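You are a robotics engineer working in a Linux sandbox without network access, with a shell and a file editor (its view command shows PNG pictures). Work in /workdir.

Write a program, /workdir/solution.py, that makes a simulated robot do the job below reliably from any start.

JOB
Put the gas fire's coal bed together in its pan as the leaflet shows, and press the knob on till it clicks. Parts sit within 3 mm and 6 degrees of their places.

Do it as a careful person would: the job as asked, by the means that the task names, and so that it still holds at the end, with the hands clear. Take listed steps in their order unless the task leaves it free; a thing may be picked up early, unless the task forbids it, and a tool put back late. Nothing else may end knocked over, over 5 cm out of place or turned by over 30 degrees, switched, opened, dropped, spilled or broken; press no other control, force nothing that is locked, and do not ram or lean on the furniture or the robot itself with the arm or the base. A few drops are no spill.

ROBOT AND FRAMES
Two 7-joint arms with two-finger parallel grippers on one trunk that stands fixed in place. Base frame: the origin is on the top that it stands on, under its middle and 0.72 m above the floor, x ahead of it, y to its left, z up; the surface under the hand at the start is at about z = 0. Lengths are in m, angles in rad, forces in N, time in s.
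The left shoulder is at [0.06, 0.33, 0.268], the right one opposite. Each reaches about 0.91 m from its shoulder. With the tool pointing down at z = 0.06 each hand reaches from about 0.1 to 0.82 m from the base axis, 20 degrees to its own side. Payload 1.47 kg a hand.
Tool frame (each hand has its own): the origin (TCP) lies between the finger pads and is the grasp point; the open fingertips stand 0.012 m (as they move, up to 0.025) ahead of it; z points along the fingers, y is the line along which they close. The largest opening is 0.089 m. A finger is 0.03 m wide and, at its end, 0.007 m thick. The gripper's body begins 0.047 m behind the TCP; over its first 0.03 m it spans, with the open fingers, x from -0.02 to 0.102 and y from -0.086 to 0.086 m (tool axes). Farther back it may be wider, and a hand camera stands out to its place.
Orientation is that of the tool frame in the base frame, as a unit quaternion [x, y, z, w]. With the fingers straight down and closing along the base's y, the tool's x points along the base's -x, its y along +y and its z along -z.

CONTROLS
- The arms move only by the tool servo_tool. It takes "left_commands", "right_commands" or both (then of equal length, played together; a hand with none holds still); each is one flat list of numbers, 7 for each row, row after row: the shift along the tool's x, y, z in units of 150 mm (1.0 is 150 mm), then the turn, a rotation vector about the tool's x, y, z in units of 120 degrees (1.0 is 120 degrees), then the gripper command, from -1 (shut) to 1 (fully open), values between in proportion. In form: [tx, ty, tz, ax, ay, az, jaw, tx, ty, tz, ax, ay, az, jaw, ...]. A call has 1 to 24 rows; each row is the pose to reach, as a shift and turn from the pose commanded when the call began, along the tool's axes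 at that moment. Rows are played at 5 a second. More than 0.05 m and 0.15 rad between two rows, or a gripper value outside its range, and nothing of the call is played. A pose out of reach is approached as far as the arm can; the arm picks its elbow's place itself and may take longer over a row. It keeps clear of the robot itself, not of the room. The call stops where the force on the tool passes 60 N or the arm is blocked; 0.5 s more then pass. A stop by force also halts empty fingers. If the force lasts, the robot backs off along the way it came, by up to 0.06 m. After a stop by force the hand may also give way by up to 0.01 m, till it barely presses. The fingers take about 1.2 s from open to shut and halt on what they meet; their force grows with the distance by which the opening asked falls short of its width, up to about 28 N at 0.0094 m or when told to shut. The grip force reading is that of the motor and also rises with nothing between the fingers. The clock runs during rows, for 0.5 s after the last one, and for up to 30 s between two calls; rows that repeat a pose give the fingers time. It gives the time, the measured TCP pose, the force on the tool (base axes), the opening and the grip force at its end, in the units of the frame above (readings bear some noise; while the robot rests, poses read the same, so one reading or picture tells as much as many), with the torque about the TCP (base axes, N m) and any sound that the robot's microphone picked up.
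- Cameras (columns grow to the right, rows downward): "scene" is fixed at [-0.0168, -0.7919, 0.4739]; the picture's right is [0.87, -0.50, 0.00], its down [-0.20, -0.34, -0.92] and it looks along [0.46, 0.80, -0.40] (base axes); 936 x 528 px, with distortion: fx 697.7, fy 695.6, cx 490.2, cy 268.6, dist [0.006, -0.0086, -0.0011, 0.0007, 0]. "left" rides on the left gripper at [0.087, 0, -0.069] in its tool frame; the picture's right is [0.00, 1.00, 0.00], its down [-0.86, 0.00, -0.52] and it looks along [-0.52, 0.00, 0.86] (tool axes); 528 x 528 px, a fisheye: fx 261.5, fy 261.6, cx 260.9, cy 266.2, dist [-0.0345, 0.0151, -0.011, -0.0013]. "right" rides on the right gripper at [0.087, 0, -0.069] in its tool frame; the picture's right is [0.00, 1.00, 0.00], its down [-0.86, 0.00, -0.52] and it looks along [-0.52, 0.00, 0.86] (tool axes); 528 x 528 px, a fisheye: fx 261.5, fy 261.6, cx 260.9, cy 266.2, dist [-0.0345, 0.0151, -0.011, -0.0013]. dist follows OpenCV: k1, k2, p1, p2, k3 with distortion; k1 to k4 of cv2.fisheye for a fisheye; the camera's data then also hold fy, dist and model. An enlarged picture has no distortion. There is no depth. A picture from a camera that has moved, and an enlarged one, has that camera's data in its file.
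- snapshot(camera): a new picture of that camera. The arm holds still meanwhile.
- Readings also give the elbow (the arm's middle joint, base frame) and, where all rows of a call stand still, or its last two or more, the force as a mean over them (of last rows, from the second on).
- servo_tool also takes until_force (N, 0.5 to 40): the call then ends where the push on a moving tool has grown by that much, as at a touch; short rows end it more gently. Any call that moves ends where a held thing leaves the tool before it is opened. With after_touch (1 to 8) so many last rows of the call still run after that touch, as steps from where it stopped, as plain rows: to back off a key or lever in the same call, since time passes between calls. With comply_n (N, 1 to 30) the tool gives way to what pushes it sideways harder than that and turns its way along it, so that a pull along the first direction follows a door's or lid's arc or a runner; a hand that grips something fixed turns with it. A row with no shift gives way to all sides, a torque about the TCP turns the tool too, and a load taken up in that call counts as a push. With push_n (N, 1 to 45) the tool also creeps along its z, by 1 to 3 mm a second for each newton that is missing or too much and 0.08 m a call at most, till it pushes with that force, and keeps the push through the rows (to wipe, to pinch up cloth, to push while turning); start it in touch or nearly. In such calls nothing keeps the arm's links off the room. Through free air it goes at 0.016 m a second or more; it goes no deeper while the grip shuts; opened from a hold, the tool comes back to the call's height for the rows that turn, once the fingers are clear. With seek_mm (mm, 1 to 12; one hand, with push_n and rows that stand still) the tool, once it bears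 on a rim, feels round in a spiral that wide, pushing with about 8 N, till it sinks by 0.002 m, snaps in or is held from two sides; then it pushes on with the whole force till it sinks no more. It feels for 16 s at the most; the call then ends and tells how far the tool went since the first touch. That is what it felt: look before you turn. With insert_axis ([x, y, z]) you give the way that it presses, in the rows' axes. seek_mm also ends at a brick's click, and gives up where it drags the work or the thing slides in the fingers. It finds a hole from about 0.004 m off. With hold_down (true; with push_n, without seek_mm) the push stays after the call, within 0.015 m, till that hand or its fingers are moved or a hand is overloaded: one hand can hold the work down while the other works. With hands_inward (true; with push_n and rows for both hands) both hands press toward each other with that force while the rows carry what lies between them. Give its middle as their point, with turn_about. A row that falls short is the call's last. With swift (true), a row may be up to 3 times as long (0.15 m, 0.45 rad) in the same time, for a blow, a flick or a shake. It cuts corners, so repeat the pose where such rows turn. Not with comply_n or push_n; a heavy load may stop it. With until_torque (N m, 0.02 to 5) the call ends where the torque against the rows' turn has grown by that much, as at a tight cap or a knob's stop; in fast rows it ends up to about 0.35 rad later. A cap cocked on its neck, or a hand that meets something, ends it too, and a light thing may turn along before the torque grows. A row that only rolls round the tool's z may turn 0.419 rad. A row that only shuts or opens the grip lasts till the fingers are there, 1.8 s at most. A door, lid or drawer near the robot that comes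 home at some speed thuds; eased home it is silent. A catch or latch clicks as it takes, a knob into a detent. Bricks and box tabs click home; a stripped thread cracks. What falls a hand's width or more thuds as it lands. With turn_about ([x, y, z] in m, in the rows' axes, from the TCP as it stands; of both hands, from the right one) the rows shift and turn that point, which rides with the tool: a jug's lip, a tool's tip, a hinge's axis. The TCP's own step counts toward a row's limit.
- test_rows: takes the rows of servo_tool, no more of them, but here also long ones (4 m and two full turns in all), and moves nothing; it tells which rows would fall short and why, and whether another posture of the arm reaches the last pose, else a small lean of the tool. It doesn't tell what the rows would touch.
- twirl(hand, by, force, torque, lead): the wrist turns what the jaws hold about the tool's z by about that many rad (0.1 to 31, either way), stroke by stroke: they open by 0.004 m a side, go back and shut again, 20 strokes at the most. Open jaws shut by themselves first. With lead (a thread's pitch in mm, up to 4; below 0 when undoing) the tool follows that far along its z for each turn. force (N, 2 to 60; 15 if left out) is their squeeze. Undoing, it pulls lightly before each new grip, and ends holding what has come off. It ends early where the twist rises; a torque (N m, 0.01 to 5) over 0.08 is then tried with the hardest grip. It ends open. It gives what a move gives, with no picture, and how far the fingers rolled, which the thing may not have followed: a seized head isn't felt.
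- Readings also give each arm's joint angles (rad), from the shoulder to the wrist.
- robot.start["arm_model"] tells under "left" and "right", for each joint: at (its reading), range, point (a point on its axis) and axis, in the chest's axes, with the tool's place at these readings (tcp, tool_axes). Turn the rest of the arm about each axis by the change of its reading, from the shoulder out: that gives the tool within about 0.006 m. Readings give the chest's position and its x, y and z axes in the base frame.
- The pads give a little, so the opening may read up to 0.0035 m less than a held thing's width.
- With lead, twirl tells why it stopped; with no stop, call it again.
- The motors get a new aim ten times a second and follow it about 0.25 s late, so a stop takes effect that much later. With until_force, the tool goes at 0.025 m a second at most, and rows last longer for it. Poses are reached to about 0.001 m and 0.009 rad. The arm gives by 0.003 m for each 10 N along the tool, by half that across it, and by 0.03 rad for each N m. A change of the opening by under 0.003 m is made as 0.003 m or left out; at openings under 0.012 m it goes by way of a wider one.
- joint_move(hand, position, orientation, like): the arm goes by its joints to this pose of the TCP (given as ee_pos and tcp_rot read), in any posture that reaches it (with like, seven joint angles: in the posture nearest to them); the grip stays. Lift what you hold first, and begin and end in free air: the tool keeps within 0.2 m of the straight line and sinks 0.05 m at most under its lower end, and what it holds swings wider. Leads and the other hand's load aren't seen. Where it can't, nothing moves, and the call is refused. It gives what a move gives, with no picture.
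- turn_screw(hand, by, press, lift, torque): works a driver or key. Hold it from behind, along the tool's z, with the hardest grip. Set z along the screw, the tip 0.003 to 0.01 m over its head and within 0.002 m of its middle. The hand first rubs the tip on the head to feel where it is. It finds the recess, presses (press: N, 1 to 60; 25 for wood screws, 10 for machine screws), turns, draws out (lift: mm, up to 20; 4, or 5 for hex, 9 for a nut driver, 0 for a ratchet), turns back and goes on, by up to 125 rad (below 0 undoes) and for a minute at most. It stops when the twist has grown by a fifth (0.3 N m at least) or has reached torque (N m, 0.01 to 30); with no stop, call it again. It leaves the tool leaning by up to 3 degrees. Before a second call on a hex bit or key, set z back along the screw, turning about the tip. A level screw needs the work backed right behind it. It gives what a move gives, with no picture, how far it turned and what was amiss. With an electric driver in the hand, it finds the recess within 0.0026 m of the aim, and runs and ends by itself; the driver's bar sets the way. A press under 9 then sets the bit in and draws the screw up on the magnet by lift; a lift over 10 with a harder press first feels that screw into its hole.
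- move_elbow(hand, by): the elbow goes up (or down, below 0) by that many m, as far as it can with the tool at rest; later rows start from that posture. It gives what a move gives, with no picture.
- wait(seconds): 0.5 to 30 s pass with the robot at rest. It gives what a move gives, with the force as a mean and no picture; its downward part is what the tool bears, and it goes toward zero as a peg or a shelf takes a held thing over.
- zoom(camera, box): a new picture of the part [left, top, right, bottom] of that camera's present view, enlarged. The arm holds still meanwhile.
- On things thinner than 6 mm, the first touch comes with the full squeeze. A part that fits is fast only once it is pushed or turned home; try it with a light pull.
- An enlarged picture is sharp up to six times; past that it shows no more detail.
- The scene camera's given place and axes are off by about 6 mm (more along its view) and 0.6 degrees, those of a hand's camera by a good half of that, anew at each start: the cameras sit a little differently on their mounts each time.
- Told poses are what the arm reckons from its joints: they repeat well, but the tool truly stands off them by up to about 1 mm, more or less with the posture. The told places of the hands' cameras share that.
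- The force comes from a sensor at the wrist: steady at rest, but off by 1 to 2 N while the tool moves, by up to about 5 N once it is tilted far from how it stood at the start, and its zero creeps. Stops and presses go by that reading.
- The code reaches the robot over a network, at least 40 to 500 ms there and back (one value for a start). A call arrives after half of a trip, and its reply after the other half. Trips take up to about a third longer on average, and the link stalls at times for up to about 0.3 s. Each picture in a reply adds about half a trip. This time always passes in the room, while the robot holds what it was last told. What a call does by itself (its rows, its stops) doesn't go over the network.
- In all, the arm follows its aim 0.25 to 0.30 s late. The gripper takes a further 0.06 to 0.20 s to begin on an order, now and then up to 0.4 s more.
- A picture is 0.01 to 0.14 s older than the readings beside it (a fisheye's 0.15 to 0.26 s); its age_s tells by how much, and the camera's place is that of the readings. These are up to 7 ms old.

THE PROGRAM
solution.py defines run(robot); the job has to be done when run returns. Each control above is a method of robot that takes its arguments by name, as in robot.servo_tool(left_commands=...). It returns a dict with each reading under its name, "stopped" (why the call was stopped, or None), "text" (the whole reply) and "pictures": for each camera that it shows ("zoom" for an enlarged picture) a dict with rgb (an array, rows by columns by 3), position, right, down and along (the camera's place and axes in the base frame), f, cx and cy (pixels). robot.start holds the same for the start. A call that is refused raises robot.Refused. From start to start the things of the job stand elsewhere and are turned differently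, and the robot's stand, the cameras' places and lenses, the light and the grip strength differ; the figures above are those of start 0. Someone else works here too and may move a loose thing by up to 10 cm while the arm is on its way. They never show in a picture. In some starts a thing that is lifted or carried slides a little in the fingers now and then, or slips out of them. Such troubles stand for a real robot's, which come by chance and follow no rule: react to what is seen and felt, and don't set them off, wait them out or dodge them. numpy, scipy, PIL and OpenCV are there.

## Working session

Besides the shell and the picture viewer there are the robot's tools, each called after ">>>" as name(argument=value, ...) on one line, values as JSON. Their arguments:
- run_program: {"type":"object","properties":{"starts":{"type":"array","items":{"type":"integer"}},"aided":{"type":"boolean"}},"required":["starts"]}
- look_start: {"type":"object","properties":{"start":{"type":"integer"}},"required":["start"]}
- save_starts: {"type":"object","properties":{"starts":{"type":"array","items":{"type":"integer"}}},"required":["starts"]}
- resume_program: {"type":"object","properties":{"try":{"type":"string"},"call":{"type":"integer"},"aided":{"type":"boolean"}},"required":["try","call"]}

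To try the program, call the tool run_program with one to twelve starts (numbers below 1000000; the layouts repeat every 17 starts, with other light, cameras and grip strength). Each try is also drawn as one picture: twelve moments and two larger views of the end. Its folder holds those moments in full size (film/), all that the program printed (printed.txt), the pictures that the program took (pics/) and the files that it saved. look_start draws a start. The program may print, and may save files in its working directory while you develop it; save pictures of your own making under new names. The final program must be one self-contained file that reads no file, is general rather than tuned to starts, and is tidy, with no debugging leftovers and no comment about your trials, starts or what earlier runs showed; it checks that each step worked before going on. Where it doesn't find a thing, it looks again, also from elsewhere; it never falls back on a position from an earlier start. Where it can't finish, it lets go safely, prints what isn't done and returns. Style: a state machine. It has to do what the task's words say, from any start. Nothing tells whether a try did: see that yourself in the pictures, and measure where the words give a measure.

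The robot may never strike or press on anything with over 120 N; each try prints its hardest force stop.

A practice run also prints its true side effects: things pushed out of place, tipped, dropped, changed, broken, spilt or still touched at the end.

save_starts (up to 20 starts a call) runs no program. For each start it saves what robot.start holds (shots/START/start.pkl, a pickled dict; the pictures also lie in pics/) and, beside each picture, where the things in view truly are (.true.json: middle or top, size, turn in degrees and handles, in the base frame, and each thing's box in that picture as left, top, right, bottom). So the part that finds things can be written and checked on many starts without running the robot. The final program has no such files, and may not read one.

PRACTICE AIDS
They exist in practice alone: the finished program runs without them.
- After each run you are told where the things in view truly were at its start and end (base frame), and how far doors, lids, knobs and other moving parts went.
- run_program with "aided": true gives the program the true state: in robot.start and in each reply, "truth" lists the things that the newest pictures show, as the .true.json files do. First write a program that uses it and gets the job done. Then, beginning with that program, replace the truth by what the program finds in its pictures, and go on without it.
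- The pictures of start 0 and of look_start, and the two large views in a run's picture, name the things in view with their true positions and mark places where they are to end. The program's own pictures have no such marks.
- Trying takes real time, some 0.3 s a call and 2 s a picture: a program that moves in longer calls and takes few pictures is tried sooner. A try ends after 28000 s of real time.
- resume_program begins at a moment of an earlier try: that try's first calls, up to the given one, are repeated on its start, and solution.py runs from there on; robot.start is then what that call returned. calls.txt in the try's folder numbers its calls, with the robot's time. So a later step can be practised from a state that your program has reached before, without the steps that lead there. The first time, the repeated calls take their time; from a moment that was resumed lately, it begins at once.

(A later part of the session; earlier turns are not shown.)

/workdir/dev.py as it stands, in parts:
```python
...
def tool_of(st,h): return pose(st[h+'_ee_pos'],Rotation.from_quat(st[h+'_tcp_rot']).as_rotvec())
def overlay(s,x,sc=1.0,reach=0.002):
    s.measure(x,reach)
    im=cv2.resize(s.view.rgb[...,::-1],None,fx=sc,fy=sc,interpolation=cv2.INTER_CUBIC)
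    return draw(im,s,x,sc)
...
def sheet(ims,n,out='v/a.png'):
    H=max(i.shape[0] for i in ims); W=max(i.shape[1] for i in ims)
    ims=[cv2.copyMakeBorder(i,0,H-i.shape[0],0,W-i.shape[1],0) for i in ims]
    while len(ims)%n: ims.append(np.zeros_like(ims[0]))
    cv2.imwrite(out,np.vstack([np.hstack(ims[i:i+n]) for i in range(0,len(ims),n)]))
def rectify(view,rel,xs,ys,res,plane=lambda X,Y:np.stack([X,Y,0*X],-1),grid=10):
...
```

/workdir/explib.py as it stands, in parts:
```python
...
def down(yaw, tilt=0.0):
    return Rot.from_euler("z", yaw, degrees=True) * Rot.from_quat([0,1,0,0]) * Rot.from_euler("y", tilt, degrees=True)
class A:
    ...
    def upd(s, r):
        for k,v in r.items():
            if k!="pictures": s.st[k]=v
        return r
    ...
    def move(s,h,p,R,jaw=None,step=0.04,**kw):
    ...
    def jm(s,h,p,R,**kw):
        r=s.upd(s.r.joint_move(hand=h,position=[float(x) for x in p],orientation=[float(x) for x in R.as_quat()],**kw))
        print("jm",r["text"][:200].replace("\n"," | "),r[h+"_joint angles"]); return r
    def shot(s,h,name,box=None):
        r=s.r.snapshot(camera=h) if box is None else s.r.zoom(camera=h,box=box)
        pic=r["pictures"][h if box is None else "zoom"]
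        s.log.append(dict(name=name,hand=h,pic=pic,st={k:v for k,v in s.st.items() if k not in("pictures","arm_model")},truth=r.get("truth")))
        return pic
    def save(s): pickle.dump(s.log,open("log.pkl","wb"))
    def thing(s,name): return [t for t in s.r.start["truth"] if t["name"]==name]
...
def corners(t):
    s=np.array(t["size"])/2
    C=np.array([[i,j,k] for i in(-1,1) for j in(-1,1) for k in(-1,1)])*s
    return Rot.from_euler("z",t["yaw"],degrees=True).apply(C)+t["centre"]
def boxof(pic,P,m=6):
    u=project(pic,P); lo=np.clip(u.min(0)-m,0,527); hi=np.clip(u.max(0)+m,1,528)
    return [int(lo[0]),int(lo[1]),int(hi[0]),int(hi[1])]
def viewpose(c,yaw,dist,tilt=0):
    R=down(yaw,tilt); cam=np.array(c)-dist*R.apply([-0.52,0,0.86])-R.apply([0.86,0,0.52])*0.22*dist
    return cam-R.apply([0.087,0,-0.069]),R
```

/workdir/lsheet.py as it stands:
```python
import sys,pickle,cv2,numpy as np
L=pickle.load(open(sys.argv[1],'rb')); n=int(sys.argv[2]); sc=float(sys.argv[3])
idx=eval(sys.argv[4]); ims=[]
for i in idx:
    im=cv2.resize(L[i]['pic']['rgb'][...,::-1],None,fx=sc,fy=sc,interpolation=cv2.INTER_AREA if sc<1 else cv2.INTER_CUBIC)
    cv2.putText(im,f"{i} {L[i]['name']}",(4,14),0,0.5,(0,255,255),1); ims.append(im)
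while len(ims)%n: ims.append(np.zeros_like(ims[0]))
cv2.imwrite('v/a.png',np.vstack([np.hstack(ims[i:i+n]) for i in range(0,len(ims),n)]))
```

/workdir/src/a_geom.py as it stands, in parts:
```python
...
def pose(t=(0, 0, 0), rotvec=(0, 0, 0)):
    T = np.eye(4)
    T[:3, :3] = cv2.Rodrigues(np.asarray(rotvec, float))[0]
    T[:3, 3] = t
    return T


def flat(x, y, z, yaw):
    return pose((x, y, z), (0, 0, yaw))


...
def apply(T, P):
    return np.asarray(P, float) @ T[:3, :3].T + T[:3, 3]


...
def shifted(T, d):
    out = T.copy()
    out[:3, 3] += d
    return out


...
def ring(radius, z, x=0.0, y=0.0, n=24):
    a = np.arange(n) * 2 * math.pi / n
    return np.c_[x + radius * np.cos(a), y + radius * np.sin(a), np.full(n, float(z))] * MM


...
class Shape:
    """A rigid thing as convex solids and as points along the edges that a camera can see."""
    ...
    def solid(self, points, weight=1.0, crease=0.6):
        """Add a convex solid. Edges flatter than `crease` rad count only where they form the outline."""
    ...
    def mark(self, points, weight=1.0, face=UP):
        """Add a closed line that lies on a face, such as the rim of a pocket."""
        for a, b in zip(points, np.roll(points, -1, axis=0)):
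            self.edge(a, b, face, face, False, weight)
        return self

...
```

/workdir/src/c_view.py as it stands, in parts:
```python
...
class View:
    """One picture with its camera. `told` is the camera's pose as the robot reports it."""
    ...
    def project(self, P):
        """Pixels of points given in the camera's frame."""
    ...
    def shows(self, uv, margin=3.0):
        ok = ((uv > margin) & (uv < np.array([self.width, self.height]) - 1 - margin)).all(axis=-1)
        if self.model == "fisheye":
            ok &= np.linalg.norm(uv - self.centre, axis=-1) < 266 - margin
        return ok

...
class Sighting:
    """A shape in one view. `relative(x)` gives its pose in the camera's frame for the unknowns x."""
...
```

View /workdir/v/a.png

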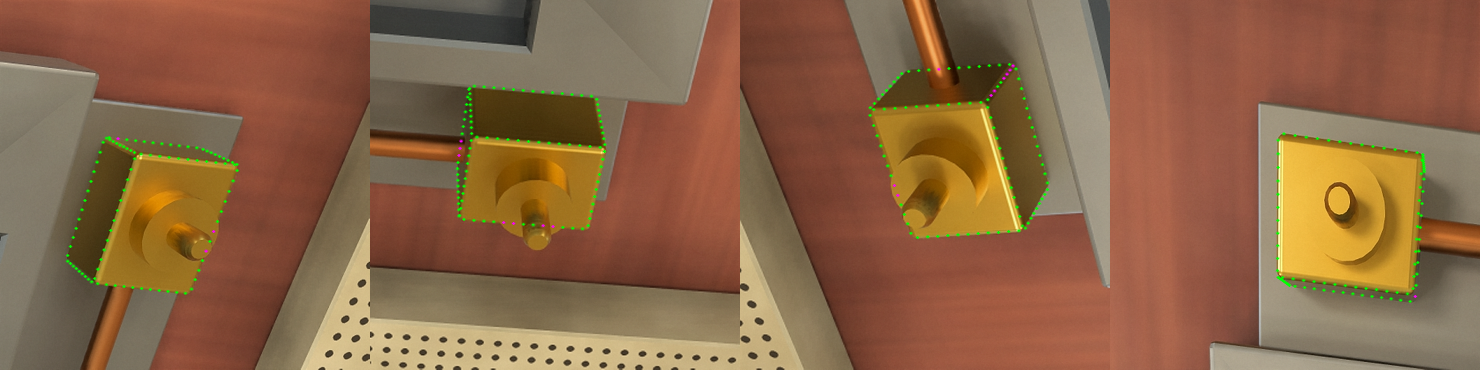

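```bash
cd /workdir; cat > cal4.py <<'E'
exec(open('dev.py').read())
L1=pickle.load(open('runs/006_start1/log.pkl','rb')); L7=pickle.load(open('runs/006_start7/log.pkl','rb'))
ims=[]
v=View(L1[5]['pic'])
T=flat(0.387,-0.089,-0.008+0.008,np.radians(-100))
sh=Shape().solid(box((-110,110),(-25,25),(-8,14)))
s=Sighting(v,sh,lambda x:inv(v.told@pose((0,0,x[2]),(x[0],x[1],x[3])))@T@flat(0,0,0,x[4]))
f=Fit([s],[.01,.01,.006,.003,.006],(15,15,10,6,3,1.5)); print(f.x*1000,f.score)
rel=s.relative(f.x)
ims.append(rectify(v,rel,(-130,130),(-10,80),0.17,lambda X,Y:np.stack([X,0*X-5,Y],-1)))
v=View(L7[4]['pic'])
T=flat(0.182,-0.426,0.008,np.radians(-101))
sh=Shape().solid(box((-55,55),(-65,65),(-8,14)))
for x in (-30,30): sh.solid(np.array([[x+d,y,z] for d in (-7,7) for y,z in ((-52,0),(52,0),(52,100),(20,100),(-52,50))])*MM)
s=Sighting(v,sh,lambda x:inv(v.told@pose((0,0,x[2]),(x[0],x[1],x[3])))@T@flat(0,0,0,x[4]))
f=Fit([s],[.01,.01,.006,.003,.006],(15,15,10,6,3,1.5)); print(f.x*1000,f.score)
a=rectify(v,s.relative(f.x),(-60,60),(0,105),0.2,lambda X,Y:np.stack([0*X+37,X,Y],-1))
b=overlay(s,f.x)[:525]
ims.append(np.hstack([a,b]))
sheet(ims,1)
E
python3 cal4.py
```

```text
[-3.435  1.493 -8.448  1.222  7.727] 0.4700170345845469
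[-8.471  4.7   -9.107 -2.829  4.731] 0.4646759343279354
```

View /workdir/v/a.png

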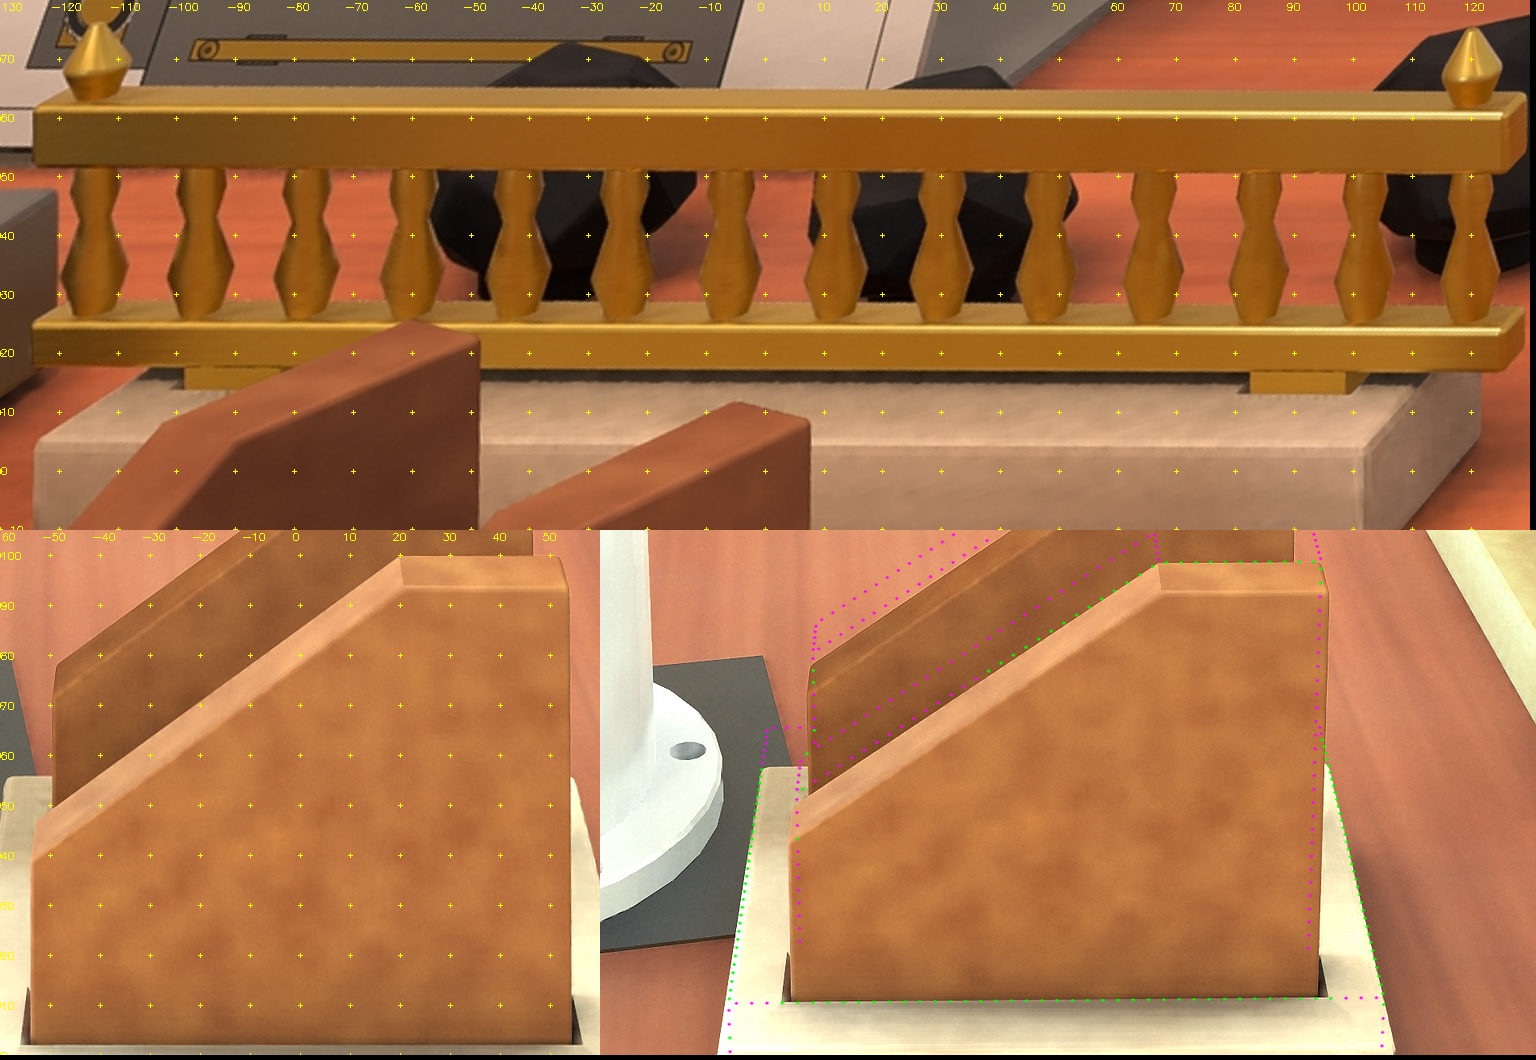

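```bash
cd /workdir; cat > cal5.py <<'E'
exec(open('dev.py').read())
L=pickle.load(open('runs/005_start7/log.pkl','rb'))
V=[View(l['pic'],l['hand'],tool_of(l['st'],l['hand'])) for l in L]
def feat(name,shape,c,half,idx,rel,scr=lambda i:()):
    c=np.array(c)*MM; half=np.array(half)*MM
    def D(x):
        return pose(c+x[:3])@np.diag([1+x[3]/half[0],1+x[4]/half[1],1+x[5]/half[2],1])@pose(-c)
    S=[Sighting(V[i],shape,lambda x,i=i:rel[i]@D(x),scr(i)) for i in idx]
    f=Fit(S,[.003]*6,(3,2,1.5,1.5)); print(name,'centre',(c+f.x[:3])*1000,'half',(half+f.x[3:])*1000,round(f.score,2),f.spread_left*1000)
    return S,f
def rackof(hf,knee):
    sh=Shape().solid(box((-54.7,54.7),(-64.7,64.7),(0,21.7)))
    for x in (-30,30): sh.solid(np.array([[x+d,y,z+8] for d in (-6.8,6.8) for y,z in ((-51.7,0),(51.7,0),(51.7,99.7),(knee,99.7),(-51.7,hf))])*MM)
    return sh
fr=Shape().solid(box((-109.7,109.7),(-24.7,24.7),(0,21.7))).solid(box((-124.8,124.8),(-4.8,4.8),(58,67.8))).solid(box((-124.8,124.8),(-4.8,4.8),(24,31.8)))
O=[flat(0.182,-0.426,0,np.radians(-101)),flat(0.357,-0.278,0,np.radians(-96))]
groups=[(0,[57]),(0,[59]),(0,[61]),(0,[63]),(1,(45,46,47)),(1,(49,50,51)),(1,(53,54,55))]
def cam(v,x,g): return shifted(v.told@pose(x[0:3],x[3:6]),x[13+4*g:16+4*g])@pose((0,0,0),np.array([0,-.517,.856])*x[16+4*g])
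def obj(k,x): return shifted(O[k]@flat(x[7+3*k],x[8+3*k],0,x[9+3*k]),[0,0,x[6]])
def run(rack,start=None,re=(10,10,6,4,3,2,1.5,1.5)):
    S=[Sighting(V[i],[rack,fr][k],lambda x,v=V[i],k=k,g=g:inv(cam(v,x,g))@obj(k,x)) for g,(k,I) in enumerate(groups) for i in I]
    return S,Fit(S,[.003]*3+[.005]*3+[.001]+[.001,.001,.01]*2+[.0006,.0006,.0006,.002]*7,re,start)
S,f=run(rackof(47,20))
print(f.x[:13]*1000,f.score); print(f.x[13:].reshape(-1,4)*1000)
for hf in (44,45,46,47,48,49,50):
    print(hf,[round(run(rackof(hf,k),f.x,(1.5,))[1].score,3) for k in (19,20,21,22)])
rel={i:inv(cam(V[i],f.x,g))@obj(k,f.x) for g,(k,I) in enumerate(groups) for i in I}
I=[45,46,47,49,50,51,53,54,55]
feat('top',Shape().solid(box((-125,125),(-5,5),(58,68))),(0,0,63),(125,5,5),I,rel)
feat('bot',Shape().solid(box((-125,125),(-5,5),(24,32))),(0,0,28),(125,5,4),I,rel,lambda i:[(Shape().solid(box((-125,125),(-5,5),(58,68))),rel[i])])
sheet([overlay(S[i],f.x) for i in (0,1,2,4,5,7)],3)
pickle.dump(f.x[:6],open('mountR.pkl','wb'))
rl,M=pickle.load(open('rel.pkl','rb'))
rel={i:inv(V[i].told@M)@flat(0.169,0.119,0,0) for i in (39,41,43)}
feat('disc',Shape().mark(ring(10.5,22)),(0,0,22),(10.5,10.5,10),rel,rel)
feat('knob',Shape().solid(np.vstack([ring(16.5,0),ring(16,20)]),crease=2),(0,0,10),(16.25,16.25,10),rel,rel)
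E
python3 cal5.py
```

```text
[ 0.748  1.614  1.429 -7.857  6.495  2.202  0.04  -0.339  0.085 -2.775 -0.076 -0.388 -2.364] 0.8854191116726625
[[ 0.054 -0.324  0.108  0.706]
 [-0.022  0.06  -0.34   0.221]
 [-0.047  0.149 -0.119 -0.733]
 [-0.038  0.002 -0.011 -0.325]
 [-0.109  0.01   0.548 -0.221]
 [-0.022  0.007 -0.62  -0.29 ]
 [ 0.267 -0.06   0.419  0.405]]
44 [np.float64(0.865), np.float64(0.869), np.float64(0.864), np.float64(0.86)]
45 [np.float64(0.872), np.float64(0.876), np.float64(0.872), np.float64(0.869)]
46 [np.float64(0.877), np.float64(0.882), np.float64(0.878), np.float64(0.875)]
47 [np.float64(0.88), np.float64(0.886), np.float64(0.882), np.float64(0.879)]
48 [np.float64(0.88), np.float64(0.886), np.float64(0.883), np.float64(0.881)]
49 [np.float64(0.877), np.float64(0.883), np.float64(0.88), np.float64(0.878)]
50 [np.float64(0.871), np.float64(0.877), np.float64(0.88), np.float64(0.88)]
top centre [-0.13   0.011 63.075] half [124.904   4.837   4.712] 0.89 [0.163 0.032 0.133 0.168 0.037 0.134]
bot centre [-0.099 -0.036 28.058] half [124.942   4.714   3.081] 0.89 [0.245 0.047 2.659 1.164 0.784 0.16 ]
disc centre [-0.656  0.111 20.949] half [11.259 11.22  10.   ] 0.72 [0.208 0.183 0.557 0.228 0.207 3.   ]
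knob centre [ 0.018 -0.055  9.931] half [16.91  17.085 10.785] 0.71 [0.145 0.139 0.594 0.171 0.184 0.727]
```

View /workdir/v/a.png

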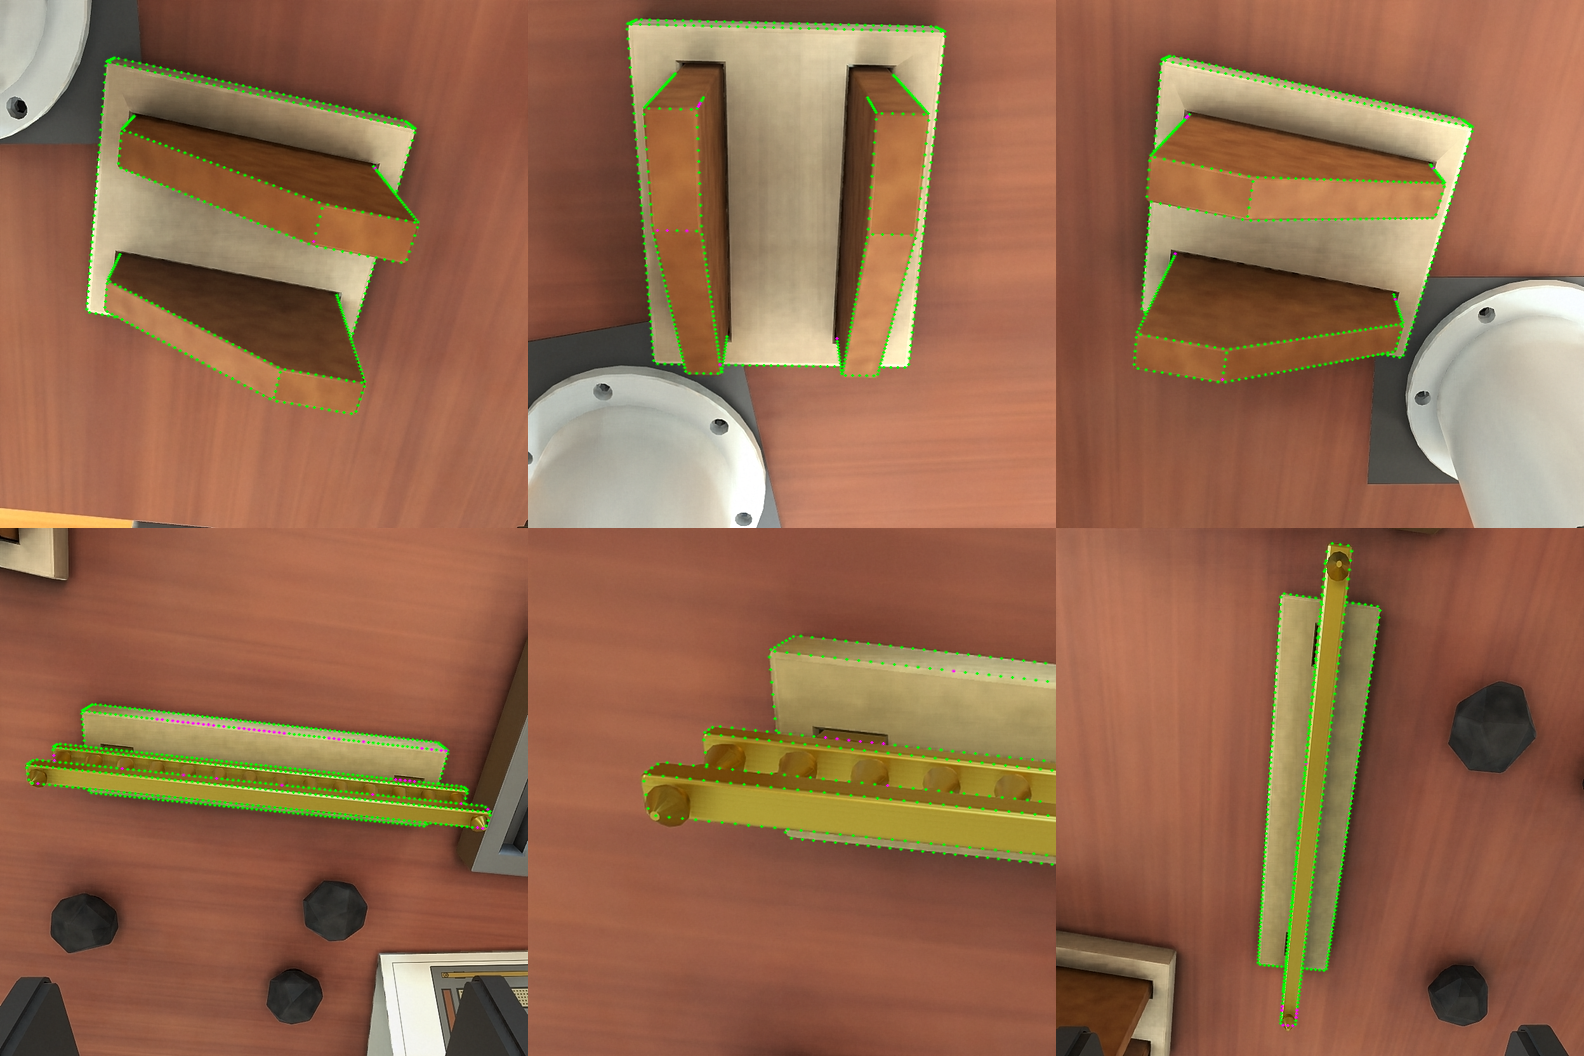

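```bash
cd /workdir; cat explib.py > solution.py; cat >> solution.py <<'E'
def look(a,h,ts,yaw,dist,tilt=0):
    c=np.mean([t["centre"] for t in ts],0)
    p,R=viewpose(c,yaw,dist,tilt)
    try: a.jm(h,p,R)
    except a.r.Refused as e:
        print("refused",yaw,e); return
    a.upd(a.r.wait(seconds=0.5))
    pic=a.shot(h,"full")
    for k,t in enumerate(ts): a.shot(h,"coal%d"%k,boxof(pic,corners(t),0))
def run(robot):
    a=A(robot)
    C=a.thing("moulded coal")
    a.move("left",[0.3,0.45,0.30],down(0))
    for yaw,tilt in ((0,0),(0,-25),(0,-42),(30,-42),(55,-15),(70,-42),(100,-35),(130,0),(170,10),(-130,0),(-90,15),(-70,-20),(-30,-42),(-30,-15)):
        look(a,"right",C,yaw,0.3,tilt)
    c=np.array(C[2]["centre"])
    a.jm("right",c+[0,0,0.2],down(90))
    for jaw in (1,0.5,0,-0.6,-1):
        a.move("right",c+[0,0,0.2],down(90),jaw); a.upd(robot.wait(seconds=1.5)); a.shot("right","jaw")
    for yaw in (90,110,130,150,170,190):
        a.move("right",c+[0,0,0.08],down(yaw),1)
        a.move("right",c+[0,0,0.008],down(yaw),1)
        r=a.move("right",c+[0,0,0.008],down(yaw),-1); r=a.upd(robot.wait(seconds=1.0)); print("W",r["right_grip_width"],r["right_finger_force"],r["right_wrist_force"])
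        a.shot("right","grip"); print([t for t in a.log[-1]["truth"] if t["name"]=="moulded coal"])
        a.move("right",c+[0,0,0.008],down(yaw),1); a.upd(robot.wait(seconds=1.0))
    a.move("right",c+[0,0,0.1],down(yaw),1)
    a.save()
E
```

```text
(no output)
```

>>> run_program(starts=[7], aided=true)

```text
start 7: the program ran to its end; ended at 144 s after 144 calls; force stops 0; side effects: none; picture: runs/007_start7/film.png
truly, at the start (base frame, m): burner pan middle [0.355, 0.042, 0.029], turned -96.0 degrees; burner plaque middle [0.344, 0.278, 0.013], turned -6.0 degrees; coal support middle [0.371, 0.398, 0.025], turned -4.0 degrees; moulded coal middle [0.459, -0.227, 0.021], turned -98.0 degrees; moulded coal middle [0.543, -0.255, 0.021], turned -61.0 degrees; moulded coal middle [0.47, -0.412, 0.021], turned 70.0 degrees; side cheek middle [0.188, -0.396, 0.058], turned -101.0 degrees; side cheek middle [0.176, -0.455, 0.058], turned -101.0 degrees; brass fret middle [0.357, -0.278, 0.044], turned -96.0 degrees; valve knob middle [0.169, 0.119, 0.011], turned 143.0 degrees; fret stand middle [0.357, -0.278, 0.011], turned -96.0 degrees; gas fire leaflet middle [0.605, 0.027, 0.132], turned -89.0 degrees; cheek rack middle [0.182, -0.426, 0.011], turned -101.0 degrees
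truly, at the end (base frame, m): burner pan middle [0.355, 0.042, 0.029], turned -96.0 degrees; burner plaque middle [0.344, 0.278, 0.013], turned -6.0 degrees; coal support middle [0.371, 0.398, 0.025], turned -4.0 degrees; moulded coal middle [0.459, -0.227, 0.021], turned -98.0 degrees; moulded coal middle [0.543, -0.255, 0.021], turned -61.0 degrees; moulded coal middle [0.47, -0.412, 0.021], turned 70.0 degrees; side cheek middle [0.188, -0.396, 0.058], turned -101.0 degrees; side cheek middle [0.176, -0.455, 0.058], turned -101.0 degrees; brass fret middle [0.357, -0.278, 0.044], turned -96.0 degrees; valve knob middle [0.169, 0.119, 0.011], turned 143.0 degrees; fret stand middle [0.357, -0.278, 0.011], turned -96.0 degrees; cheek rack middle [0.182, -0.426, 0.011], turned -101.0 degrees; verandah post middle [0.475, 0.625, 0.079], turned -97.0 degrees; short pine tree middle [0.548, 0.601, 0.075], turned -97.0 degrees; verandah post middle [0.484, 0.695, 0.079], turned -97.0 degrees; fretwork beam middle [0.42, 0.703, 0.03], turned -97.0 degrees
] err mm [-0.4 -0.7 -0.4] deg [-0.22  0.06  0.09] None [-0.67  0.24  0.45  2.44 -0.23  0.49  0.49] [0.0, 0.2, 0.0] 0.0888 0.1 []
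move right [ 0.47  -0.412  0.101] err mm [0.1 1.3 1. ] deg [ 0.22 -0.13  0.13] None [-0.74  0.03  0.54  2.41 -0.02  0.7  -0.01] [-0.1, 0.3, 0.0] 0.0888 0.1 []
move right [ 0.47  -0.412  0.029] err mm [ 0.  -1.8 -0.8] deg [-0.35 -0.08  0.02] None [-0.69  0.25  0.46  2.44 -0.25  0.49  0.16] [-0.1, 0.3, 0.1] 0.0888 0.1 []
move right [ 0.47  -0.412  0.029] err mm [0.4 0.8 0.6] deg [0.13 0.22 0.02] None [-0.69  0.25  0.47  2.43 -0.23  0.51  0.15] [-0.2, -0.2, 2.5] 0.0459 27.6 []
W 0.0459 27.9 [0.3, -0.3, 2.6]
[{'name': 'moulded coal', 'centre': [0.459, -0.227, 0.021], 'size': [0.047, 0.047, 0.042], 'yaw': -98.0, 'tilt': 0, 'foot_top_z': [0.0, 0.042]}, {'name': 'moulded coal', 'centre': [0.543, -0.255, 0.021], 'size': [0.047, 0.047, 0.042], 'yaw': -61.0, 'tilt': 0, 'foot_top_z': [0.0, 0.042]}, {'name': 'moulded coal', 'centre': [0.47, -0.411, 0.021], 'size': [0.047, 0.047, 0.042], 'yaw': 70.0, 'tilt': 0, 'foot_top_z': [0.0, 0.042]}]
move right [ 0.47  -0.412  0.029] err mm [-0.9 -0.9 -1.3] deg [ 0.09 -0.24 -0.33] None [-0.69  0.25  0.47  2.44 -0.23  0.49  0.15] [-0.1, 0.2, 0.0] 0.0888 0.1 []
move right [ 0.47  -0.412  0.101] err mm [-0.4  1.5  0.3] deg [-0.01  0.11  0.21] None [-0.77  0.04  0.57  2.41 -0.03  0.7  -0.35] [-0.1, 0.1, 0.0] 0.0888 0.1 []
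move right [ 0.47  -0.412  0.029] err mm [ 1.  -1.2 -0.1] deg [0.09 0.24 0.1 ] None [-0.77  0.26  0.55  2.43 -0.28  0.51 -0.17] [-0.3, 0.2, 0.2] 0.0888 0.0 []
move right [ 0.47  -0.412  0.029] err mm [-0.3  0.2  0.7] deg [-0.35  0.08 -0.36] None [-0.76  0.25  0.54  2.44 -0.28  0.5  -0.15] [0.0, 0.1, 0.1] 0.0465 27.2 []
W 0.0465 27.0 [-0.1, 0.1, 0.2]
[{'name': 'moulded coal', 'centre': [0.459, -0.227, 0.021], 'size': [0.047, 0.047, 0.042], 'yaw': -98.0, 'tilt': 0, 'foot_top_z': [0.0, 0.042]}, {'name': 'moulded coal', 'centre': [0.543, -0.255, 0.021], 'size': [0.047, 0.047, 0.042], 'yaw': -61.0, 'tilt': 0, 'foot_top_z': [0.0, 0.042]}, {'name': 'moulded coal', 'centre': [0.47, -0.412, 0.021], 'size': [0.047, 0.047, 0.042], 'yaw': 70.0, 'tilt': 0, 'foot_top_z': [0.0, 0.042]}]
move right [ 0.47  -0.412  0.029] err mm [-0.2  0.3 -0.4] deg [ 0.35 -0.08  0.33] None [-0.78  0.26  0.55  2.44 -0.27  0.5  -0.18] [-0.1, 0.0, 0.0] 0.0888 0.1 []
move right [ 0.47  -0.412  0.121] err mm [-0.5  0.8  0.5] deg [-0.11 -0.01 -0.24] None [-0.82 -0.02  0.63  2.39  0.01  0.76 -0.38] [0.1, 0.1, 0.0] 0.0888 0.1 []
```

```bash
cd /workdir; grep -E "^W|refused" runs/007_start7/printed.txt; cat > coal1.py <<'E'
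exec(open('dev.py').read())
from scipy.optimize import least_squares
from scipy.spatial import HalfspaceIntersection
L=pickle.load(open('runs/007_start7/log.pkl','rb'))
m=pickle.load(open('mountR.pkl','rb')); M=pose(m[:3],m[3:])
C=[flat(0.459,-0.227,0,np.radians(-98)),flat(0.543,-0.255,0,np.radians(-61)),flat(0.47,-0.412,0,np.radians(70))]
ims=[];D=[]
for i,l in enumerate(L):
    if not l['name'].startswith('coal'): continue
    k=int(l['name'][4]); v=View(l['pic']); rel=inv(v.told@M)@C[k]
    c=v.project(apply(rel,[0,0,0.024])); g=cv2.GaussianBlur(v.rgb.astype(np.float32),(0,0),1)
    mk=((g[...,0]-g[...,2])<22)&(g.max(2)<120)
    mk=cv2.morphologyEx(mk.astype(np.uint8),cv2.MORPH_OPEN,np.ones((3,3)))
    n,lab=cv2.connectedComponents(mk)
    if not v.shows(c): continue
    mk=(lab==lab[int(c[1]),int(c[0])]).astype(np.uint8)
    cnt=max(cv2.findContours(mk,cv2.RETR_EXTERNAL,cv2.CHAIN_APPROX_NONE)[0],key=len)[:,0]
    im=v.rgb[...,::-1].copy(); cv2.polylines(im,[cnt],True,(0,255,0),2); cv2.putText(im,str(i),(10,40),0,1.4,(0,255,255),3)
    ims.append(cv2.resize(im,None,fx=.3,fy=.3,interpolation=cv2.INTER_AREA)); D.append((i,k,rel,v.f,v.centre,cnt))
pickle.dump(D,open('coalsil.pkl','wb'))
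sheet(ims,9)
print([(i,l['name']) for i,l in enumerate(L) if l['name'] in('jaw','grip')])
E
python3 coal1.py
```

```text
W 0.0459 27.2 [-0.1, 0.1, 0.1]
W 0.0449 27.9 [0.1, 0.1, 0.2]
W 0.0459 27.5 [0.0, 0.0, 0.3]
W 0.0459 27.3 [0.0, 0.2, 0.4]
W 0.0459 27.9 [0.3, -0.3, 2.6]
W 0.0465 27.0 [-0.1, 0.1, 0.2]
[(56, 'jaw'), (57, 'jaw'), (58, 'jaw'), (59, 'jaw'), (60, 'jaw'), (61, 'grip'), (62, 'grip'), (63, 'grip'), (64, 'grip'), (65, 'grip'), (66, 'grip')]
```

View /workdir/v/a.png

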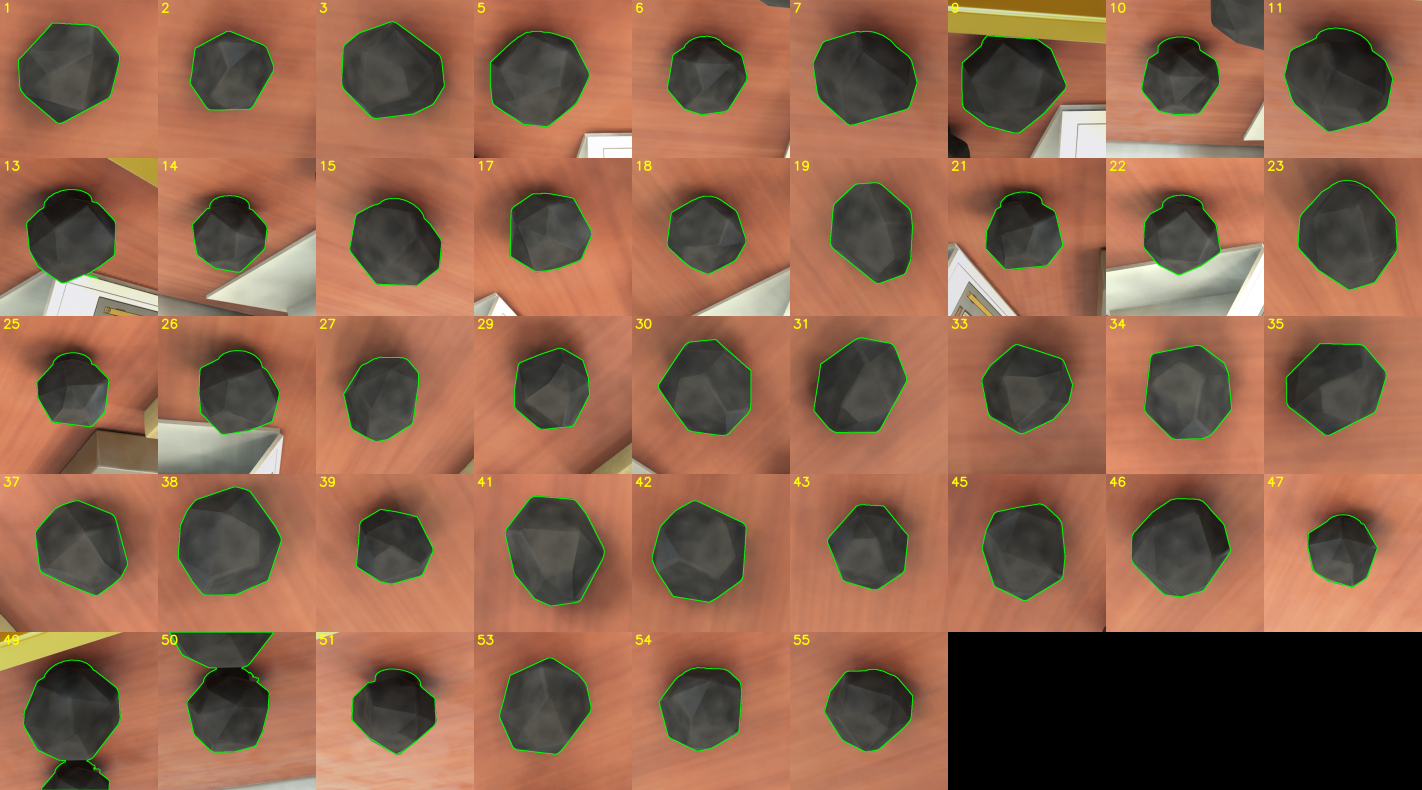

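```bash
cd /workdir; cat > coal2.py <<'E'
exec(open('dev.py').read())
from scipy.optimize import least_squares
D=[d for d in pickle.load(open('coalsil.pkl','rb')) if d[0] not in (49,50,13,22,26,9)]
a=np.arange(90)*2*np.pi/90; dirs=np.c_[np.cos(a),np.sin(a)]
H=np.array([(d[5]@dirs.T).max(0)+0.5 for d in D])
rel=np.array([d[2] for d in D]); F=np.array([d[3][0] for d in D]); Cc=np.array([d[4] for d in D]); K=np.array([d[1] for d in D]); G=np.array([d[0]//4 for d in D])
sc=F/rel[:,2,3]*MM
rng=np.random.default_rng(0)
def res(x,n,jac=False):
    Vt=np.vstack([x[:3*n].reshape(n,3),ring(x[3*n],0.3)/MM])*MM
    cp=x[3*n+1:3*n+10].reshape(3,3); off=x[3*n+10:].reshape(-1,2)
    T=rel@np.array([flat(c[0]*MM,c[1]*MM,0,c[2]*0.02) for c in cp])[K]
    P=np.einsum('vij,nj->vni',T[:,:3,:3],Vt)+T[:,None,:3,3]
    uv=P[...,:2]/P[...,2:]*F[:,None,None]+Cc[:,None]
    h=(uv@dirs.T).max(1)
    r=(h-H)/sc[:,None]+off[G]@dirs.T
    return np.r_[r.ravel(),cp.ravel()*3,off.ravel()*2]
n=44
i=np.arange(n)+.5; ph=np.arccos(1-2*i/n); th=np.pi*(1+5**.5)*i
V0=np.c_[22*np.sin(ph)*np.cos(th),22*np.sin(ph)*np.sin(th),25+17*np.cos(ph)]
x=np.r_[V0.ravel(),12,np.zeros(9+2*(G.max()+1))]
def solve(x,n,it=25):
    x0=x.copy()
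    return least_squares(lambda x:np.r_[res(x,n),(x-x0)[:3*n]*0.1],x,max_nfev=it,loss='soft_l1',f_scale=0.4).x
x=solve(x,n); print(n,np.sqrt(np.mean(res(x,n)**2)))
while n>22:
    c=[np.sum(res(np.delete(x,[3*j,3*j+1,3*j+2]),n-1)**2) for j in range(n)]
    j=np.argmin(c); x=np.delete(x,[3*j,3*j+1,3*j+2]); n-=1
    x=solve(x,n,4); print(n,round(np.sqrt(np.mean(res(x,n)**2)),3),end='; ')
    pickle.dump((x,n),open(f'coal_{n}.pkl','wb'))
E
time python3 coal2.py; python3 lsheet.py runs/007_start7/log.pkl 4 0.8 "[56,57,58,60,61,63,65,66]"
```

```text
44 0.1557690158212165
43 0.155; 42 0.155; 41 0.154; 40 0.154; 39 0.154; 38 0.154; 37 0.154; 36 0.154; 35 0.154; 34 0.154; 33 0.154; 32 0.154; 31 0.154; 30 0.154; 29 0.154; 28 0.155; 27 0.156; 26 0.157; 25 0.159; 24 0.162; 23 0.164; 22 0.166; 
real	0m14.793s
user	0m28.358s
sys	0m0.220s
```

View /workdir/v/a.png

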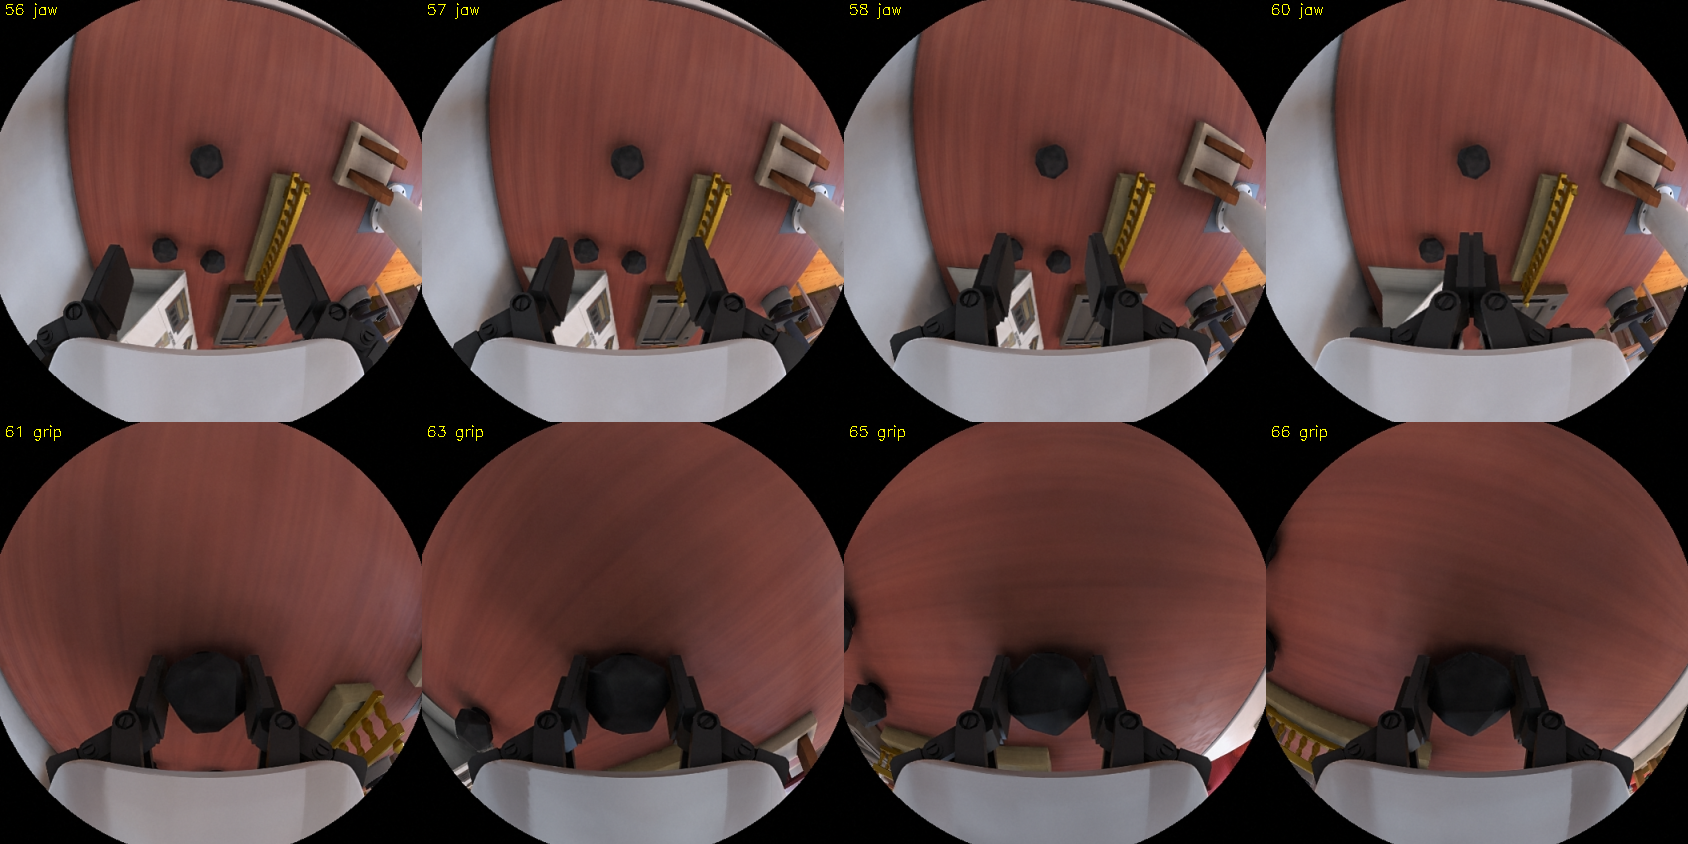

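```bash
cd /workdir; cat > fing.py <<'E'
exec(open('dev.py').read())
x,n=pickle.load(open('coal_24.pkl','rb')); V=x[:3*n].reshape(n,3); V=V[np.argsort(V[:,2])]
print(V.round(1).tolist(), x[3*n], x[3*n+1:3*n+10]); print(np.hypot(V[:,0],V[:,1]).round(1))
L=pickle.load(open('runs/007_start7/log.pkl','rb'))
m=pickle.load(open('mountR.pkl','rb')); M=pose(m[:3],m[3:])
ims=[]
for i in (56,58):
    l=L[i]; v=View(l['pic']); v.rgb=(255*(v.rgb/255.)**0.5).astype(np.uint8); T=tool_of(l['st'],'right'); rel=inv(v.told@M)@T; w=l['st']['right_grip_width']*500
    print(w*2, inv(T)@v.told)
    for s in (1,-1): ims.append(rectify(v,rel,(-30,30),(-50,35),0.15,lambda X,Y:np.stack([X,0*X+s*w,Y],-1)))
a=np.hstack(ims); ims=[]
for i in (56,60):
    l=L[i]; v=View(l['pic']); v.rgb=(255*(v.rgb/255.)**0.5).astype(np.uint8); T=tool_of(l['st'],'right'); rel=inv(v.told@M)@T
    ims.append(rectify(v,rel,(-100,100),(-80,35),0.25,lambda X,Y:np.stack([0*X+15,X,Y],-1)))
sheet([a,np.hstack(ims)],1)
print([L[i]['st']['right_grip_width'] for i in range(56,61)])
E
python3 fing.py
```

```text
[[18.9, 13.2, 13.5], [23.4, -0.6, 14.1], [-5.1, 22.3, 15.3], [11.7, -19.7, 15.4], [-20.4, 10.9, 15.5], [-23.1, -1.4, 15.8], [-7.9, -21.5, 17.8], [-10.0, -21.0, 19.1], [22.1, -7.1, 26.6], [-22.0, 7.0, 27.2], [-1.7, 22.7, 28.4], [0.2, 22.9, 28.7], [-2.9, -22.9, 29.1], [-19.3, -12.8, 29.2], [-19.9, -11.2, 30.0], [20.1, 11.1, 30.0], [-4.5, -22.3, 30.7], [-13.2, 0.7, 37.4], [15.3, -2.5, 37.9], [9.0, 10.5, 39.1], [14.3, 0.4, 39.3], [-2.5, -14.6, 40.4], [-6.7, 11.9, 40.9], [-3.5, -12.5, 42.0]] 11.981531268978506 [ 0.336  0.03  -0.353  0.027  0.356  0.098 -0.642 -0.585  0.05 ]
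[23.1 23.4 22.9 22.9 23.1 23.2 22.9 23.3 23.2 23.  22.8 22.9 23.1 23.2 22.9 23.  22.7 13.2 15.5 13.8 14.3 14.8 13.6 13. ]
88.8 [[-0.001 -0.856 -0.516  0.087]
 [ 1.    -0.001 -0.001  0.001]
 [ 0.    -0.516  0.856 -0.07 ]
 [ 0.     0.     0.     1.   ]]
43.9 [[ 0.    -0.857 -0.516  0.087]
 [ 1.    -0.     0.001  0.   ]
 [-0.001 -0.516  0.857 -0.07 ]
 [ 0.     0.     0.     1.   ]]
[0.0888, 0.0667, 0.0439, 0.0182, 0.0]
```

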